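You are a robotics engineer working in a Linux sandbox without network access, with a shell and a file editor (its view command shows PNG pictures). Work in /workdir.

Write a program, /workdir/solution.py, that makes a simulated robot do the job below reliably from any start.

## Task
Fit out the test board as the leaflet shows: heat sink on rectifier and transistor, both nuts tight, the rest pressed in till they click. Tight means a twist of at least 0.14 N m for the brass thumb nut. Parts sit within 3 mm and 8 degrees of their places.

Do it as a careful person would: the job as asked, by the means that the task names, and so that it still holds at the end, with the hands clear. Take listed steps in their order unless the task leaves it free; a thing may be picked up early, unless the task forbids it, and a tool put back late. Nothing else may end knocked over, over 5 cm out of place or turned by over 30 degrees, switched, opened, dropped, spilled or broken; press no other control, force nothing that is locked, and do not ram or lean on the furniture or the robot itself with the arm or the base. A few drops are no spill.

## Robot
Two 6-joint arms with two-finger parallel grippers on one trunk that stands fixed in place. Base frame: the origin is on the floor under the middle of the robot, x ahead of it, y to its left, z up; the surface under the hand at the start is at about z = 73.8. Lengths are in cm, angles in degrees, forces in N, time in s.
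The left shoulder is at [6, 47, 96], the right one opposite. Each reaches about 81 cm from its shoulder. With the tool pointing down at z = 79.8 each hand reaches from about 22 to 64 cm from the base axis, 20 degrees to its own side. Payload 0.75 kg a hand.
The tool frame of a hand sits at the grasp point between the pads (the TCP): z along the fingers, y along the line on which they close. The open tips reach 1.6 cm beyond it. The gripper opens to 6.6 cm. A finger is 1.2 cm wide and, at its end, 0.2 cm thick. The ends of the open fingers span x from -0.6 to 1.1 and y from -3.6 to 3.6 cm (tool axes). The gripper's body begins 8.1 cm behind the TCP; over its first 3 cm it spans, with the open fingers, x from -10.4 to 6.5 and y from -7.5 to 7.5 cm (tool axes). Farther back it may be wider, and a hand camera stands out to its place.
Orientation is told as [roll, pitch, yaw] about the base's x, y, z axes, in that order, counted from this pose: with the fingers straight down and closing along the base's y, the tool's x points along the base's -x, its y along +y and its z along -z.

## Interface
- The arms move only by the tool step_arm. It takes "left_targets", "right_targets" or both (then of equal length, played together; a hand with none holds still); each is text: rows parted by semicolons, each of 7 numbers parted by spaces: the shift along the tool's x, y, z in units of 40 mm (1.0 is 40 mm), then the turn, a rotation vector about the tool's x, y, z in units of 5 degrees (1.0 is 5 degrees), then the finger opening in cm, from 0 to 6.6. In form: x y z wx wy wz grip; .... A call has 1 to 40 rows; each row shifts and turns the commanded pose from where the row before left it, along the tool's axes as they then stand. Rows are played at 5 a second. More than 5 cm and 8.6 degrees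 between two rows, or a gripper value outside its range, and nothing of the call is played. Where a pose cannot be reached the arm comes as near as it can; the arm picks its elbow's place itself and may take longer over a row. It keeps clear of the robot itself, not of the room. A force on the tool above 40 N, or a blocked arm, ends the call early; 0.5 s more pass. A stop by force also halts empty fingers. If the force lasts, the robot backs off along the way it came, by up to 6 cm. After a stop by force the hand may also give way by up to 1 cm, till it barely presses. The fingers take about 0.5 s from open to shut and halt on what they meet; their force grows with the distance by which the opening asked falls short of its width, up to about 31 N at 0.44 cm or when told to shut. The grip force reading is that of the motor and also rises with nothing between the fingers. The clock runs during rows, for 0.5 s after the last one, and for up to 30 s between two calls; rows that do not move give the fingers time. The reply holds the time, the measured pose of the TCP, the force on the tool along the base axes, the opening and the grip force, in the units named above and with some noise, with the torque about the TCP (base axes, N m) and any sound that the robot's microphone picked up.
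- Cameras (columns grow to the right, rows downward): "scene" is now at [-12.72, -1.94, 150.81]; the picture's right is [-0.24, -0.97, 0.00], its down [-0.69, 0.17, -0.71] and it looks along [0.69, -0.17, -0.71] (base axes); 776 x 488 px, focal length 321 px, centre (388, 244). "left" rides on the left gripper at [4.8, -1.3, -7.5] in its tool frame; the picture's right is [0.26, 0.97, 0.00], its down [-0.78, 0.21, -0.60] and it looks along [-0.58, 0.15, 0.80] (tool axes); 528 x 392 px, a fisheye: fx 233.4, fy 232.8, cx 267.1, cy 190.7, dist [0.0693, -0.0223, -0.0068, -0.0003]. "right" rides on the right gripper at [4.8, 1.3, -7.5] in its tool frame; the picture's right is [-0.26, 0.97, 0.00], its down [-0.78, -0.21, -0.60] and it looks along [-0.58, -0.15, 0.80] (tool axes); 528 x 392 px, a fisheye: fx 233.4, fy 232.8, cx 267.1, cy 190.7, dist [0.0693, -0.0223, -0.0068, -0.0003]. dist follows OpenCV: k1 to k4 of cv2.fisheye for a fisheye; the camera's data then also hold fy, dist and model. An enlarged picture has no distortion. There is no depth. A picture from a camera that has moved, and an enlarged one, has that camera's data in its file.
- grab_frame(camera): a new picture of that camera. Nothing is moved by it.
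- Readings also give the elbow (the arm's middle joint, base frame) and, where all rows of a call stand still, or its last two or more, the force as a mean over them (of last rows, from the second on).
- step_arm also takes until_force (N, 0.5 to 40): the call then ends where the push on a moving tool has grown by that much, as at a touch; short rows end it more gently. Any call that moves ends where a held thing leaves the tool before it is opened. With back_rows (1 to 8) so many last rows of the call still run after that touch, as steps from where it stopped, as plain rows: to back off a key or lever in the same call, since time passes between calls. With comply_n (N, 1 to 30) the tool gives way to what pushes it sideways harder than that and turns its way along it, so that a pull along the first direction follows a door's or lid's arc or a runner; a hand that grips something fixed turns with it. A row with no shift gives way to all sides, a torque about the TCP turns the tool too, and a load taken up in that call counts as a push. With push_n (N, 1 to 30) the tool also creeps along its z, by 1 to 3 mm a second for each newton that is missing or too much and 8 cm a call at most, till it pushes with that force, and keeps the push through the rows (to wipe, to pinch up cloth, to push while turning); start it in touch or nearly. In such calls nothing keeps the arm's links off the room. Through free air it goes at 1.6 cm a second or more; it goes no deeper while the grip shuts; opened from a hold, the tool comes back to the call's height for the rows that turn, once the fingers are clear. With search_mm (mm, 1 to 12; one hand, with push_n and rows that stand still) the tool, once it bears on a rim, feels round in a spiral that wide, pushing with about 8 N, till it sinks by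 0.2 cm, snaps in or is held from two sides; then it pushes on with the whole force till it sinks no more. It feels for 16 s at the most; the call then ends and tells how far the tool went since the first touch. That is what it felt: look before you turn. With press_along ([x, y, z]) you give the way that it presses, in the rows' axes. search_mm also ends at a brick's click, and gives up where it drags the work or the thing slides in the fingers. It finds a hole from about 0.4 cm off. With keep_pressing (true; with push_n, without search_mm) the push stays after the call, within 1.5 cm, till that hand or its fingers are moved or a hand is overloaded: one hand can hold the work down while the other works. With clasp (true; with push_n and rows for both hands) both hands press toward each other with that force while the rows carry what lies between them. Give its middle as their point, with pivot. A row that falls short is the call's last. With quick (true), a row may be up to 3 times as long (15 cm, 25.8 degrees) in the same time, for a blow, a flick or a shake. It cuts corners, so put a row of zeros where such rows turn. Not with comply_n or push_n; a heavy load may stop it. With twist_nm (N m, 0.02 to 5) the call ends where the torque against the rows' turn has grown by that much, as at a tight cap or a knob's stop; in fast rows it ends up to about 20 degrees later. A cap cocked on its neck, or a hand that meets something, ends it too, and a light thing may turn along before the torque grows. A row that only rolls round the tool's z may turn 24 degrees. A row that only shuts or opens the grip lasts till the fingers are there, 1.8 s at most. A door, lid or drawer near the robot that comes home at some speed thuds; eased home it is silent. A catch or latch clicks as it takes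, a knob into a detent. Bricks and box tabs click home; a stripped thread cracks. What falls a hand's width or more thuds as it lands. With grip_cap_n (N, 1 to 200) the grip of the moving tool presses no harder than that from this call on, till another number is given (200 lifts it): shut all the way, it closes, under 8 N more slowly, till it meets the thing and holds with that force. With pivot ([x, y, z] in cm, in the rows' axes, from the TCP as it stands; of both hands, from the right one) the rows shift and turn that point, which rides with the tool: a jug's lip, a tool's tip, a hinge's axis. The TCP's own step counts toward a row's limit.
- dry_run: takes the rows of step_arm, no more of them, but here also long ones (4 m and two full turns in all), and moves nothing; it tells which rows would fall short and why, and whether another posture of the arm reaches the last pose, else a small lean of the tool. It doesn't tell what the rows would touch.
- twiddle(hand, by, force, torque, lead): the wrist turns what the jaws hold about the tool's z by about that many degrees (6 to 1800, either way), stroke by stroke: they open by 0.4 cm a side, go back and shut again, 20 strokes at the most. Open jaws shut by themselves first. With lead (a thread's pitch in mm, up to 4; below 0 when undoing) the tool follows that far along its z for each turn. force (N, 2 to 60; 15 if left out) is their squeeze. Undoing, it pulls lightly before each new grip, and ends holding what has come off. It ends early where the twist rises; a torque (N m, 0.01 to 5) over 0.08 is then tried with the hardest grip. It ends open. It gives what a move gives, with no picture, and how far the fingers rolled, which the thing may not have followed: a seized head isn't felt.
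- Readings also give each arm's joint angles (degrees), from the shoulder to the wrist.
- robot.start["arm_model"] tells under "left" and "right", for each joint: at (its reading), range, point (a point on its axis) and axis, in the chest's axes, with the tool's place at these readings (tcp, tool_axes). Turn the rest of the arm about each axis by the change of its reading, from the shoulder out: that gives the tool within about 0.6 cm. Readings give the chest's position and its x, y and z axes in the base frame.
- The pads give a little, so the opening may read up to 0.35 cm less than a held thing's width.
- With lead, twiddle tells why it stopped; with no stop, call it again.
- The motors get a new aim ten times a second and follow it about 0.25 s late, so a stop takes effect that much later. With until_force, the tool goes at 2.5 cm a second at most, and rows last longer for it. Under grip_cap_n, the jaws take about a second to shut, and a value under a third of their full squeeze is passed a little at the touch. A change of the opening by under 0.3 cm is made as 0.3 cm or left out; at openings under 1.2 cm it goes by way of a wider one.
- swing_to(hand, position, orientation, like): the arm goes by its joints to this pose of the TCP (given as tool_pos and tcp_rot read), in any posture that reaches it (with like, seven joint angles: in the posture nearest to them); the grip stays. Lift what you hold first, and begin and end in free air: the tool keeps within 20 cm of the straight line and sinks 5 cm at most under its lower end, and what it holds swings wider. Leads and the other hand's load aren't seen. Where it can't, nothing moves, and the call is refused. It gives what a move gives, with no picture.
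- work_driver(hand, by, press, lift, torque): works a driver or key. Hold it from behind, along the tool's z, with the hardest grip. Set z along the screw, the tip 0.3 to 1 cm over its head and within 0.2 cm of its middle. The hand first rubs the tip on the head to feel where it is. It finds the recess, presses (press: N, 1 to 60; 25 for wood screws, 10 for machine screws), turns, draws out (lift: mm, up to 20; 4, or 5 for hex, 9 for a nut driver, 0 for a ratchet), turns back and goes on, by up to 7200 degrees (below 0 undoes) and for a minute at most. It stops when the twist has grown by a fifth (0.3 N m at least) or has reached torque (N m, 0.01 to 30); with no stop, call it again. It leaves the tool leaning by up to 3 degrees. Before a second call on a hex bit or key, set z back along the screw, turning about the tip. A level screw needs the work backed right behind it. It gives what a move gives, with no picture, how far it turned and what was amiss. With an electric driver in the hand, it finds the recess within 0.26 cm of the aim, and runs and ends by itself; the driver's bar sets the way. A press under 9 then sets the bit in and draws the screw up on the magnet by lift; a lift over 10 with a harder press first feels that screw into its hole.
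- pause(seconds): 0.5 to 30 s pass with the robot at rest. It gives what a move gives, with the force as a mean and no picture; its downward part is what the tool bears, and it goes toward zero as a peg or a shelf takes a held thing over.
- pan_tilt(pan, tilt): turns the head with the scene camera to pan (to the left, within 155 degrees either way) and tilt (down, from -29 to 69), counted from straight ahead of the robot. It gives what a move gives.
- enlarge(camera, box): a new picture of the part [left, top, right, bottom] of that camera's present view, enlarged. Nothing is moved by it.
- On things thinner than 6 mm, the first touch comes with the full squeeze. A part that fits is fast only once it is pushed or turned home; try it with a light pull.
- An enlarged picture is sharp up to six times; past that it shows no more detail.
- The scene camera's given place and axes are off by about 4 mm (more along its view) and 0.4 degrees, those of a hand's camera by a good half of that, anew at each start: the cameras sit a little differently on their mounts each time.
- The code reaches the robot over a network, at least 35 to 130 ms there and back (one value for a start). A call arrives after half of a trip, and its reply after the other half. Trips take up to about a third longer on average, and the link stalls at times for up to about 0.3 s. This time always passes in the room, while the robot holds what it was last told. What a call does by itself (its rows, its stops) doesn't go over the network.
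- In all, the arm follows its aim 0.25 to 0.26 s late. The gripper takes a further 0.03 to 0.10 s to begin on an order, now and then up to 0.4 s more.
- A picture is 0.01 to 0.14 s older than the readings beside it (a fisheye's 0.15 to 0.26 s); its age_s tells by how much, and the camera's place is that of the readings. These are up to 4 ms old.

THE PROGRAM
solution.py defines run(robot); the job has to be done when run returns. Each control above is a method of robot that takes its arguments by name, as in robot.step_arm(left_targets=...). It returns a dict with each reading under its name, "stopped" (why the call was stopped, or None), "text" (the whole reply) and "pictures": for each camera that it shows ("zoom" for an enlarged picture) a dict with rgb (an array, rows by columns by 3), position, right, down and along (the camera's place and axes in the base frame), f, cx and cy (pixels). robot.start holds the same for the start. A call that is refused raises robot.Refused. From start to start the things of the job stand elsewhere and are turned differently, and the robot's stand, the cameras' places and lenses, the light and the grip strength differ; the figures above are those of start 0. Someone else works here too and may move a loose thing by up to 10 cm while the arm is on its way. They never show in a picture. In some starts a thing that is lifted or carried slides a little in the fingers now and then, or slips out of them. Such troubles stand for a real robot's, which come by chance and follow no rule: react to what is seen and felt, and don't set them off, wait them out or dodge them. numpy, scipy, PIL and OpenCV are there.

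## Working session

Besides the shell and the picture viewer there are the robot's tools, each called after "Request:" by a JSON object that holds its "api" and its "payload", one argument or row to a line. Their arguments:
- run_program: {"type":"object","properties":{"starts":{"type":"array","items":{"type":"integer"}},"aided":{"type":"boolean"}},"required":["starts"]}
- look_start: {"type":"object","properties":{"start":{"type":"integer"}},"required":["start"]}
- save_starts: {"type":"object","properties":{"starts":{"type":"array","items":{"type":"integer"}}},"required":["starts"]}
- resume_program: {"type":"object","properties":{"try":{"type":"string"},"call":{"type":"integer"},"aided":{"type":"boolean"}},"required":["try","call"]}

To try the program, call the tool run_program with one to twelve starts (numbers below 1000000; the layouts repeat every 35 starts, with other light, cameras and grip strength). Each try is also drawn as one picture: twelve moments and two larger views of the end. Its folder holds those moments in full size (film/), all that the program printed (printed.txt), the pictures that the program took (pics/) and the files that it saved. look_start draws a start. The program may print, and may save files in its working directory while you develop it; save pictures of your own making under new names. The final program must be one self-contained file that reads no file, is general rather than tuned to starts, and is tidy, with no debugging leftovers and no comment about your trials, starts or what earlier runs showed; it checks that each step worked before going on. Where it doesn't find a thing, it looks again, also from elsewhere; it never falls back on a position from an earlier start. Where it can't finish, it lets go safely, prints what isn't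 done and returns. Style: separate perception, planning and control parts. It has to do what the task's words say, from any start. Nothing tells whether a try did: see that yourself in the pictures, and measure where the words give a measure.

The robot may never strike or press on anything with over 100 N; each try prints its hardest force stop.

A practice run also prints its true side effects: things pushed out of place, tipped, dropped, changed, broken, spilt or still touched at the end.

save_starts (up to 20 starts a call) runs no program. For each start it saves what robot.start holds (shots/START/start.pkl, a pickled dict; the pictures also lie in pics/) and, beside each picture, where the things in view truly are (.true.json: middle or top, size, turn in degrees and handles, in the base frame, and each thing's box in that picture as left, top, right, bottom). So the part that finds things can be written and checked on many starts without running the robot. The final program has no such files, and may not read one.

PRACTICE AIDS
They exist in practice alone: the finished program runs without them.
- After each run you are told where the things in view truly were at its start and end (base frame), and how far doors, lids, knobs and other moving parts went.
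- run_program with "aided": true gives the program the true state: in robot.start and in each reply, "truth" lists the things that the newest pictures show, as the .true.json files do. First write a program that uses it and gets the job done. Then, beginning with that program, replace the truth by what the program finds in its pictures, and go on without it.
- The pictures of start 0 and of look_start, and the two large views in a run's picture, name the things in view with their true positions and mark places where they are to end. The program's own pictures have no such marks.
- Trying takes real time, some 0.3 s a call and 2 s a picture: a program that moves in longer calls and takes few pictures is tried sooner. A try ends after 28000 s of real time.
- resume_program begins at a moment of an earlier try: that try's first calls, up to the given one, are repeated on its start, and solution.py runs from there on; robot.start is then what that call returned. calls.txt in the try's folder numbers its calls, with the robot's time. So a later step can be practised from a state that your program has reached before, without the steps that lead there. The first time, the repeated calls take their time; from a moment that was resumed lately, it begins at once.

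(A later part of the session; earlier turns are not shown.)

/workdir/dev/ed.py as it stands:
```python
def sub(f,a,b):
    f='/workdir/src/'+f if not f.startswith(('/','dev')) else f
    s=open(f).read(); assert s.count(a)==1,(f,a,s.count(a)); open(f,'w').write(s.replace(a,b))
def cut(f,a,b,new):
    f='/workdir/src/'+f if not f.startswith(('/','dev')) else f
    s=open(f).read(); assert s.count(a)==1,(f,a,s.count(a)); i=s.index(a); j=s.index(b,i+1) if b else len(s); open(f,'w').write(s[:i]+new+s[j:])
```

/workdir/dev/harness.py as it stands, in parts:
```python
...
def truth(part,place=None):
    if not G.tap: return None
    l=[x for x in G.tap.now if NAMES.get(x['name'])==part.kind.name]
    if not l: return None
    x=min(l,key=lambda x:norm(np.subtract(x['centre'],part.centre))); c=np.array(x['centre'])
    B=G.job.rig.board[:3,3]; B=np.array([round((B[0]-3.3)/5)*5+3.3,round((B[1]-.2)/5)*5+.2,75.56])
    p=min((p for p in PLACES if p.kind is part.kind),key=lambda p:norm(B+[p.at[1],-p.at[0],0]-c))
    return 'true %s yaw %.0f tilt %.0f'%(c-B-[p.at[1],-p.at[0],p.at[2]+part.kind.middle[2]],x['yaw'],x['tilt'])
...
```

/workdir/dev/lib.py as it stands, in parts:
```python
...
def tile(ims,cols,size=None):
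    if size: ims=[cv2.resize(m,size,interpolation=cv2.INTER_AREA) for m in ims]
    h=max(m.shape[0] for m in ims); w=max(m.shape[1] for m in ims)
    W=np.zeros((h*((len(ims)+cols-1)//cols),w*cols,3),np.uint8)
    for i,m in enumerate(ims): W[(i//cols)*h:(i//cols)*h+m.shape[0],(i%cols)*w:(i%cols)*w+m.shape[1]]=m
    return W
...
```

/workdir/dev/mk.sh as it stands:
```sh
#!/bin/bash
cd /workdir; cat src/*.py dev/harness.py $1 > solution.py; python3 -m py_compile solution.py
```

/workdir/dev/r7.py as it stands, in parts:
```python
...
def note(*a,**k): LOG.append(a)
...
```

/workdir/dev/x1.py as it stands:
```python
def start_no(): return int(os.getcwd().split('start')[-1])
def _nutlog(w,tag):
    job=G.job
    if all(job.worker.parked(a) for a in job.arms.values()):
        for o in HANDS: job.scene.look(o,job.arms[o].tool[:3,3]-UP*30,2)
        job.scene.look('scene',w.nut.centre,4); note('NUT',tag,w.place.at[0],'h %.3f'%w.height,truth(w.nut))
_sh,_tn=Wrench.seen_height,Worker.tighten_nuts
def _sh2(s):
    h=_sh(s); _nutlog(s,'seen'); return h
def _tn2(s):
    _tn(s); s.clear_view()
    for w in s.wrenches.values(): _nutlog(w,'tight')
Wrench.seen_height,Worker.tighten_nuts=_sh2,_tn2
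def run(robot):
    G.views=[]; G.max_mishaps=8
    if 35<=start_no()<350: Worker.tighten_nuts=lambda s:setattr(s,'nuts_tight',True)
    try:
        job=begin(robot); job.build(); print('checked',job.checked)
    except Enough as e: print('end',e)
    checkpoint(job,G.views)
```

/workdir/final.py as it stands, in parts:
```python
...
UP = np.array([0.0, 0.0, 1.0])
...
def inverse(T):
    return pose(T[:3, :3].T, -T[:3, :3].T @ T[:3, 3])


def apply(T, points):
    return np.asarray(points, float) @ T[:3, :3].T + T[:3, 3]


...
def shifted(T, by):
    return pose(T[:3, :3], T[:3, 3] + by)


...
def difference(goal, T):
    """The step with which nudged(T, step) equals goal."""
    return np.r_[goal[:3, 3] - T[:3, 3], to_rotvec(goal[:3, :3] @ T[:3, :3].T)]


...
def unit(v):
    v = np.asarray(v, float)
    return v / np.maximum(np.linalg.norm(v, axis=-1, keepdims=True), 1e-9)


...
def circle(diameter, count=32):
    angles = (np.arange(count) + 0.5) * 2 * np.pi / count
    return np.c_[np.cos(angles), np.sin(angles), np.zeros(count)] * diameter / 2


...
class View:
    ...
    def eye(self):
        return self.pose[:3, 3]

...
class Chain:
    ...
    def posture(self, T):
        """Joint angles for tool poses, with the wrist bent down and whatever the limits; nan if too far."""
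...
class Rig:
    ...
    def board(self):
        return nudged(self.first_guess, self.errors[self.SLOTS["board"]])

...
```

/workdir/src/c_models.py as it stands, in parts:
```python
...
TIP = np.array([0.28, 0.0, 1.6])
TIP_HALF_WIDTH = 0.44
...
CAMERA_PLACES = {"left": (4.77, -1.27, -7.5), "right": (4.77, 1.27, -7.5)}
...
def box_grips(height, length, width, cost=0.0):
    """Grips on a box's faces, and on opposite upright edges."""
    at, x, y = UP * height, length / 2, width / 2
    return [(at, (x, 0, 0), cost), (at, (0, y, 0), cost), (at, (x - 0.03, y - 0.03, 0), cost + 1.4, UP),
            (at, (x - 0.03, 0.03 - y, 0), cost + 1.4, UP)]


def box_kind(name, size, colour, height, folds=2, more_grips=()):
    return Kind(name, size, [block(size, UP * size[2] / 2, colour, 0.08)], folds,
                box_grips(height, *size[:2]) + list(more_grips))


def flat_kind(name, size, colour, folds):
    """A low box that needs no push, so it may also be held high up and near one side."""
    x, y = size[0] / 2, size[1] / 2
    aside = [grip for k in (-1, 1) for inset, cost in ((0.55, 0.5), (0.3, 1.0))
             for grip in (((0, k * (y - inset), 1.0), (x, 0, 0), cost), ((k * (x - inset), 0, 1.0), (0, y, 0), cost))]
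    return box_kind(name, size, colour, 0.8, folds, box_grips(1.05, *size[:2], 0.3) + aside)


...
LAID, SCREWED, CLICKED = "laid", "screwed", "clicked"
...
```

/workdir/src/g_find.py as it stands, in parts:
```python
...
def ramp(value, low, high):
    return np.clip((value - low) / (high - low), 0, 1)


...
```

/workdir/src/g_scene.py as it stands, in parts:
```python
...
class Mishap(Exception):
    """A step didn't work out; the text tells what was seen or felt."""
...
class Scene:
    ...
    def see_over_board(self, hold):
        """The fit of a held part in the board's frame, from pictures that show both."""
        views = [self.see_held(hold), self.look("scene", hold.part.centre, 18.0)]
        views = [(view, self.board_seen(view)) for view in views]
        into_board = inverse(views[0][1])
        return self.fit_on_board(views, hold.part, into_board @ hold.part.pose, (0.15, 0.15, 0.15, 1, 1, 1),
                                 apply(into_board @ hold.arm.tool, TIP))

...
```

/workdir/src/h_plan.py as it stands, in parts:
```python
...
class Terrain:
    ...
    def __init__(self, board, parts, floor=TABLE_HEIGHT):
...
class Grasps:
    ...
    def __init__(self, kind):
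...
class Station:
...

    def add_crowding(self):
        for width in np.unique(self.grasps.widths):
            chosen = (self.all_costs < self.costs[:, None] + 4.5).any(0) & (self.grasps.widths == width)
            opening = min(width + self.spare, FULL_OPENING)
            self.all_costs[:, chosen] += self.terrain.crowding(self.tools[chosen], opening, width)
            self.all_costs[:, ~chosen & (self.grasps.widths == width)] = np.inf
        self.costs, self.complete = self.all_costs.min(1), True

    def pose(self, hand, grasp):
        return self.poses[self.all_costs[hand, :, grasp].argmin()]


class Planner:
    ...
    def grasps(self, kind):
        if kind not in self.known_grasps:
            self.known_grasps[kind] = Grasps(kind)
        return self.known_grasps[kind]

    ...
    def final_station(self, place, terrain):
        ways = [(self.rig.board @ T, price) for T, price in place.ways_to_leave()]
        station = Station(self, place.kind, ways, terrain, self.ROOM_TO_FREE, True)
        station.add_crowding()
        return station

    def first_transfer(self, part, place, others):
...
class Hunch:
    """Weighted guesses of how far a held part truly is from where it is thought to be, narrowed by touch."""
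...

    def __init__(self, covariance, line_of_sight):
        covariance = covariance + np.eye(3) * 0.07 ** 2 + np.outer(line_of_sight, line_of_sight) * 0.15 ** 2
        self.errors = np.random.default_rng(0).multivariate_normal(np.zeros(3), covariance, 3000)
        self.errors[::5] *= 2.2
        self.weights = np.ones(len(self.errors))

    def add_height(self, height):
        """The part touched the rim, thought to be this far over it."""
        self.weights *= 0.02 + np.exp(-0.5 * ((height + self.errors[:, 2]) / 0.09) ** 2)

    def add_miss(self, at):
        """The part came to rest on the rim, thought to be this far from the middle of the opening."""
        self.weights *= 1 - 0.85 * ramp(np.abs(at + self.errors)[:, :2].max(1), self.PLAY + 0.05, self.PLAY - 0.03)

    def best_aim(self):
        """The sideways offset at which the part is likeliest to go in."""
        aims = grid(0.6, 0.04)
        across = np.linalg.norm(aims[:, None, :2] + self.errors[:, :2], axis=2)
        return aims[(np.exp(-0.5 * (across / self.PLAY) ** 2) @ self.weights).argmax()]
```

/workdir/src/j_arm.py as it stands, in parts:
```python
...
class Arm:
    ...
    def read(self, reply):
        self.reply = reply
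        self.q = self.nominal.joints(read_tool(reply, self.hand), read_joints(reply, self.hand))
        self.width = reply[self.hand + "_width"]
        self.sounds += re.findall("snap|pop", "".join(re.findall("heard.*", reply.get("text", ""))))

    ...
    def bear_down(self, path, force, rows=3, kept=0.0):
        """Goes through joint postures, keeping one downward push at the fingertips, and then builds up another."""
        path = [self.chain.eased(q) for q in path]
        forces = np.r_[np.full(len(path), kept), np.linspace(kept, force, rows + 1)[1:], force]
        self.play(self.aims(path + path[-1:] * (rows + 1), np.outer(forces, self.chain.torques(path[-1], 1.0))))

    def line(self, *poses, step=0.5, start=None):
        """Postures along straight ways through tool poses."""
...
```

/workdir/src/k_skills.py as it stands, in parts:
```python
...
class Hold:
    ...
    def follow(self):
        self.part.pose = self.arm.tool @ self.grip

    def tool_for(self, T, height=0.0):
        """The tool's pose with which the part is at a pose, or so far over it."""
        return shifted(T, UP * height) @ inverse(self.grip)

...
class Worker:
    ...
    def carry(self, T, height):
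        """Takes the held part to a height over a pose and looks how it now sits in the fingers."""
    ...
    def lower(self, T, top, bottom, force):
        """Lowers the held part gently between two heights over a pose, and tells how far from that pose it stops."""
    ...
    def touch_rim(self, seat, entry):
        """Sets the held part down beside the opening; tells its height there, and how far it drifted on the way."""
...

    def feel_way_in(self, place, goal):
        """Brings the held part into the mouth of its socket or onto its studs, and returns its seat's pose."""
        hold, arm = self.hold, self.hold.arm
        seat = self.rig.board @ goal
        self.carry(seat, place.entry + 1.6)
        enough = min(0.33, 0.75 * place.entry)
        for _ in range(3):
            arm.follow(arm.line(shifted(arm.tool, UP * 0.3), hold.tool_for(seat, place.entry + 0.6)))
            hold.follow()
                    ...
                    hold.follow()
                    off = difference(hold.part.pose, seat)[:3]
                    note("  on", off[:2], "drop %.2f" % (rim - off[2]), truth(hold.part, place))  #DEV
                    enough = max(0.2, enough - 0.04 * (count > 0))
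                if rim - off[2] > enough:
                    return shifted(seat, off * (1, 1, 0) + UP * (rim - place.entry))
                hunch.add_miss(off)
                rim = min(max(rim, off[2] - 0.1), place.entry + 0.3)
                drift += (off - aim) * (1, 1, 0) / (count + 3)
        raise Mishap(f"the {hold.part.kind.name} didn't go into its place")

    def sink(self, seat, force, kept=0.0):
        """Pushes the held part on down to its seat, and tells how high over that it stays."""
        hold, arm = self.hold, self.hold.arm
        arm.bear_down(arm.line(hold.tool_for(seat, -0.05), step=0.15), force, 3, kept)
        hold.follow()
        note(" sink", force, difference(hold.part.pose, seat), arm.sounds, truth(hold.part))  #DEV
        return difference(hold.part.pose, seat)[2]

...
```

```bash
cd /workdir && cat > /tmp/e1.py <<'E'
exec(open('/workdir/dev/ed.py').read())
sub('c_models.py','''    aside = [grip for k in (-1, 1) for inset, cost in ((0.55, 0.5), (0.3, 1.0))
             for grip in (((0, k * (y - inset), 1.0), (x, 0, 0), cost), ((k * (x - inset), 0, 1.0), (0, y, 0), cost))]
    return box_kind(name, size, colour, 0.8, folds, box_grips(1.05, *size[:2], 0.3) + aside)''',
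'''    higher = [grip for height in (0.92, 1.04, 1.14) for grip in box_grips(height, *size[:2], height - 0.8)]
    aside = [grip for k in (-1, 1) for inset, cost in ((0.55, 0.5), (0.3, 1.0))
             for grip in (((0, k * (y - inset), 1.1), (x, 0, 0), cost), ((k * (x - inset), 0, 1.1), (0, y, 0), cost))]
    return box_kind(name, size, colour, 0.8, folds, higher + aside)''')
sub('h_plan.py','''    def add_crowding(self):''','''    def keep_fingertips_over(self, level):
        """Adds a cost where a fingertip's corner comes so near a level that it might come to stand on it."""
        rise = self.tools[..., 2, :]
        lowest = rise @ np.r_[TIP, 1.0] - TIP_HALF_WIDTH * abs(rise[..., 0]) - self.grasps.widths / 2 * abs(rise[..., 1])
        self.all_costs += 3 * ramp(lowest - level, 0.36, 0.1)

    def add_crowding(self):''')
sub('h_plan.py','''self.ROOM_TO_FREE, True)
        station.add_crowding()''','''self.ROOM_TO_FREE, True)
        if place.fixing == LAID:
            station.keep_fingertips_over(self.rig.board[2, 3] + place.wall_height)
        station.add_crowding()''')
sub('h_plan.py','''    def __init__(self, covariance, line_of_sight):''','''    def __init__(self, covariance, line_of_sight, doubt):''')
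sub('h_plan.py','''np.eye(3) * 0.07 ** 2 + np.outer''','''np.eye(3) * doubt ** 2 + np.outer''')
cut('k_skills.py','    def feel_way_in(self','    def sink(self','''    def wiggle(self, T, force):
        """Presses the held part lightly toward a pose while taking it round a small circle, and then pushes."""
        hold, arm = self.hold, self.hold.arm
        middle, radii = hold.tool_for(T), np.minimum(np.arange(2, 18) / 10, 1.0)
        ring = [shifted(middle, step) for step in np.tile(circle(0.24, 8), (2, 1)) * radii[:, None]]
        arm.bear_down(arm.chain.posture(np.array(ring + [middle])), force, kept=self.TOUCH)
        hold.follow()

    def feel_way_in(self, place, goal):
        """Brings the held part into the mouth of its socket or onto its studs, and returns its seat's pose."""
        hold, arm = self.hold, self.hold.arm
        seat = self.rig.board @ goal
        self.carry(seat, place.entry + 1.6)
        enough = min(0.33, 0.75 * place.entry)
        for doubt in (0.07, 0.13, 0.18):
            arm.follow(arm.line(shifted(arm.tool, UP * 0.3), hold.tool_for(seat, place.entry + 0.6)))
            hold.follow()
            fit = self.scene.see_over_board(hold)
            frame = hold.part.pose @ inverse(fit.pose)
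            seat = frame @ goal
            hunch = Hunch(frame[:3, :3] @ fit.covariance[:3, :3] @ frame[:3, :3].T,
                          unit(hold.part.centre - apply(arm.tool, CAMERA_PLACES[arm.hand])), doubt)
            rim, drift = self.touch_rim(seat, place.entry)
            hunch.add_height(rim - place.entry + 0.04)
            for count in range(6):
                aim = hunch.best_aim()
                off = self.lower(shifted(seat, aim - drift), rim + 0.4, rim - 0.12, self.TOUCH) + aim - drift
                note(" peck", aim[:2], "->", off[:2], "drop %.2f" % (rim - off[2]), difference(hold.part.pose, seat)[3:], truth(hold.part, place))  #DEV
                if rim - off[2] < enough:
                    caught = rim - off[2] > 0.08
                    self.wiggle(shifted(seat, (aim + off * (1, 1, 0)) / 2 + UP * (rim - 0.3 - 0.15 * caught)),
                                self.NUDGE if caught and place.fixing == CLICKED else self.TOUCH)
                    off = difference(hold.part.pose, seat)[:3]
                    note("  on", off[:2], "drop %.2f" % (rim - off[2]), truth(hold.part, place))  #DEV
                    enough = max(0.2, enough - 0.04 * (count > 0 and rim - off[2] > 0.08))
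                if rim - off[2] > enough:
                    return shifted(seat, off * (1, 1, 0) + UP * (rim - place.entry))
                hunch.add_miss(off)
                rim = min(max(rim, off[2] - 0.1), place.entry + 0.3)
        raise Mishap(f"the {hold.part.kind.name} didn't go into its place")

''')
E
python3 /tmp/e1.py; cat dev/ed.py; grep -n "def circle" -A5 src/*.py; grep -n "def ramp" -A4 src/*.py; awk 'length>120 && !/#DEV$/' src/*.py; sed -n '/def wiggle/,/def sink/p' src/k_skills.py | tail -8; ls shots
```

```text
def sub(f,a,b):
    f='/workdir/src/'+f if not f.startswith(('/','dev')) else f
    s=open(f).read(); assert s.count(a)==1,(f,a,s.count(a)); open(f,'w').write(s.replace(a,b))
def cut(f,a,b,new):
    f='/workdir/src/'+f if not f.startswith(('/','dev')) else f
    s=open(f).read(); assert s.count(a)==1,(f,a,s.count(a)); i=s.index(a); j=s.index(b,i+1) if b else len(s); open(f,'w').write(s[:i]+new+s[j:])
src/b_shape.py:57:def circle(diameter, count=32):
src/b_shape.py-58-    angles = (np.arange(count) + 0.5) * 2 * np.pi / count
src/b_shape.py-59-    return np.c_[np.cos(angles), np.sin(angles), np.zeros(count)] * diameter / 2
src/b_shape.py-60-
src/b_shape.py-61-
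src/b_shape.py-62-def drum(diameter, height, at=(0, 0, 0), colour=None, axis="z", radius=0.0):
src/g_find.py:6:def ramp(value, low, high):
src/g_find.py-7-    return np.clip((value - low) / (high - low), 0, 1)
src/g_find.py-8-
src/g_find.py-9-
src/g_find.py-10-class Features:
        lowest = rise @ np.r_[TIP, 1.0] - TIP_HALF_WIDTH * abs(rise[..., 0]) - self.grasps.widths / 2 * abs(rise[..., 1])
                    enough = max(0.2, enough - 0.04 * (count > 0 and rim - off[2] > 0.08))
                if rim - off[2] > enough:
                    return shifted(seat, off * (1, 1, 0) + UP * (rim - place.entry))
                hunch.add_miss(off)
                rim = min(max(rim, off[2] - 0.1), place.entry + 0.3)
        raise Mishap(f"the {hold.part.kind.name} didn't go into its place")

    def sink(self, seat, force, kept=0.0):
0
1
10
11
12
13
14
15
16
17
18
19
2
3
4
5
6
7
8
9
```

```bash
cd /workdir && cat > /tmp/e1.py <<'E'
exec(open('/workdir/dev/ed.py').read())
sub('h_plan.py','''        lowest = rise @ np.r_[TIP, 1.0] - TIP_HALF_WIDTH * abs(rise[..., 0]) - self.grasps.widths / 2 * abs(rise[..., 1])
        self.all_costs += 3 * ramp(lowest - level, 0.36, 0.1)''','''        lower = TIP_HALF_WIDTH * abs(rise[..., 0]) + self.grasps.widths / 2 * abs(rise[..., 1])
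        self.all_costs += 3 * ramp(rise @ np.r_[TIP, 1.0] - lower - level, 0.36, 0.1)''')
sub('k_skills.py','''                if rim - off[2] < enough:
                    caught''','''                drift += (off - aim) * (1, 1, 0) / (count + 3)
                if rim - off[2] < enough:
                    caught''')
E
python3 /tmp/e1.py; grep -n "def true_board" -A6 dev/lib.py; cp -r src /tmp/src_new; (OMP_NUM_THREADS=1 timeout 550 python3 dev/r5.py 2 8 9 4 > /tmp/a.txt 2>&1 &  OMP_NUM_THREADS=1 timeout 550 python3 dev/r5.py 15 19 5 0 > /tmp/b.txt 2>&1; wait); cat /tmp/a.txt /tmp/b.txt | grep -E "^[0-9]|rectif|transis|heat|RSS|rror|NONE" | cut -c1-220
```

```text
64:def true_board(s): return pose(turn('z',-90),(BOARDS[s][0]+.3,BOARDS[s][1]+.2,75.56))
2 [58.30  0.20 75.56]
   transisto 3.0+0.7s left final cost 7.0 w 4.2 lean 50 50 room 22 1
   rectifier 0.0+3.7s right stage cost 9.3 w 2.8 lean 50 40 room 24 3 | left final cost 6.0 w 2.8 lean 40 50 room 8 1
   heat sink 0.0+0.5s left final cost 4.6 w 6.1 lean 50 50 room 10 7
8 [58.30 -4.80 75.56]
   rectifier 2.3+1.3s right final cost 9.5 w 3.9 lean 51 57 room 20 0
   transisto 0.0+0.9s right final cost 8.9 w 3.6 lean 50 50 room 21 1
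   heat sink 0.0+1.0s right stage cost 6.6 w 5.0 lean 0 0 room 12 16 | right final cost 5.1 w 6.1 lean 50 50 room 18 4
9 [58.30  5.20 75.56]
   transisto 4.5+0.9s left final cost 6.1 w 3.6 lean 40 40 room 10 1
   rectifier 0.0+5.0s right stage cost 4.4 w 2.8 lean 5 5 room 11 18 | left final cost 2.9 w 2.8 lean 35 35 room 10 7
   heat sink 0.0+0.2s left final cost 3.0 w 5.0 lean 45 45 room 17 5
4 [53.30  5.20 75.56]
   transisto 8.2+1.3s left final cost 2.7 w 3.6 lean 40 40 room 29 8
   rectifier 0.0+8.8s right stage cost 3.5 w 2.8 lean 0 0 room 19 18 | left final cost 2.0 w 2.8 lean 25 25 room 23 11
   heat sink 0.0+0.2s left final cost 1.9 w 5.0 lean 30 30 room 19 10
RSS MB 316.24609375
15 [58.30  0.20 75.56]
   transisto 2.9+0.7s left final cost 7.0 w 4.2 lean 50 50 room 4 1
   rectifier 0.0+5.4s right stage cost 7.7 w 2.8 lean 0 0 room 15 15 | left final cost 6.2 w 2.8 lean 40 40 room 11 1
   heat sink 0.0+0.5s left final cost 4.6 w 6.1 lean 50 50 room 23 7
19 [43.30 10.20 75.56]
   rectifier 22.6+8.4s left final cost 3.0 w 2.8 lean 25 25 room 3 26
   transisto 0.0+3.8s left final cost 1.6 w 3.6 lean 0 0 room 22 15
   heat sink 0.0+0.3s left final cost 1.5 w 5.0 lean 0 0 room 36 20
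5 [43.30  0.20 75.56]
   rectifier 17.7+6.2s left final cost 2.5 w 2.8 lean 35 35 room 11 20
   transisto 0.0+3.3s left final cost 2.0 w 2.4 lean 25 25 room 22 12
   heat sink 0.0+0.3s left final cost 1.6 w 3.6 lean 15 15 room 22 12
0 [53.30  5.20 75.56]
   transisto 8.5+1.3s left final cost 2.7 w 3.6 lean 40 40 room 28 9
   rectifier 0.0+7.7s right stage cost 3.5 w 2.8 lean 0 0 room 25 13 | left final cost 2.0 w 2.8 lean 25 25 room 25 11
   heat sink 0.0+0.2s left final cost 1.9 w 5.0 lean 30 30 room 27 10
RSS MB 255.66796875
```

```bash
cd /workdir && bash dev/mk.sh dev/x1.py && rm -rf src_050 && cp -r src src_050 && df -h /workdir | tail -1 && du -sh runs
```

```text
/dev/vda        252G   19G   63G  23% /
17G	runs
```

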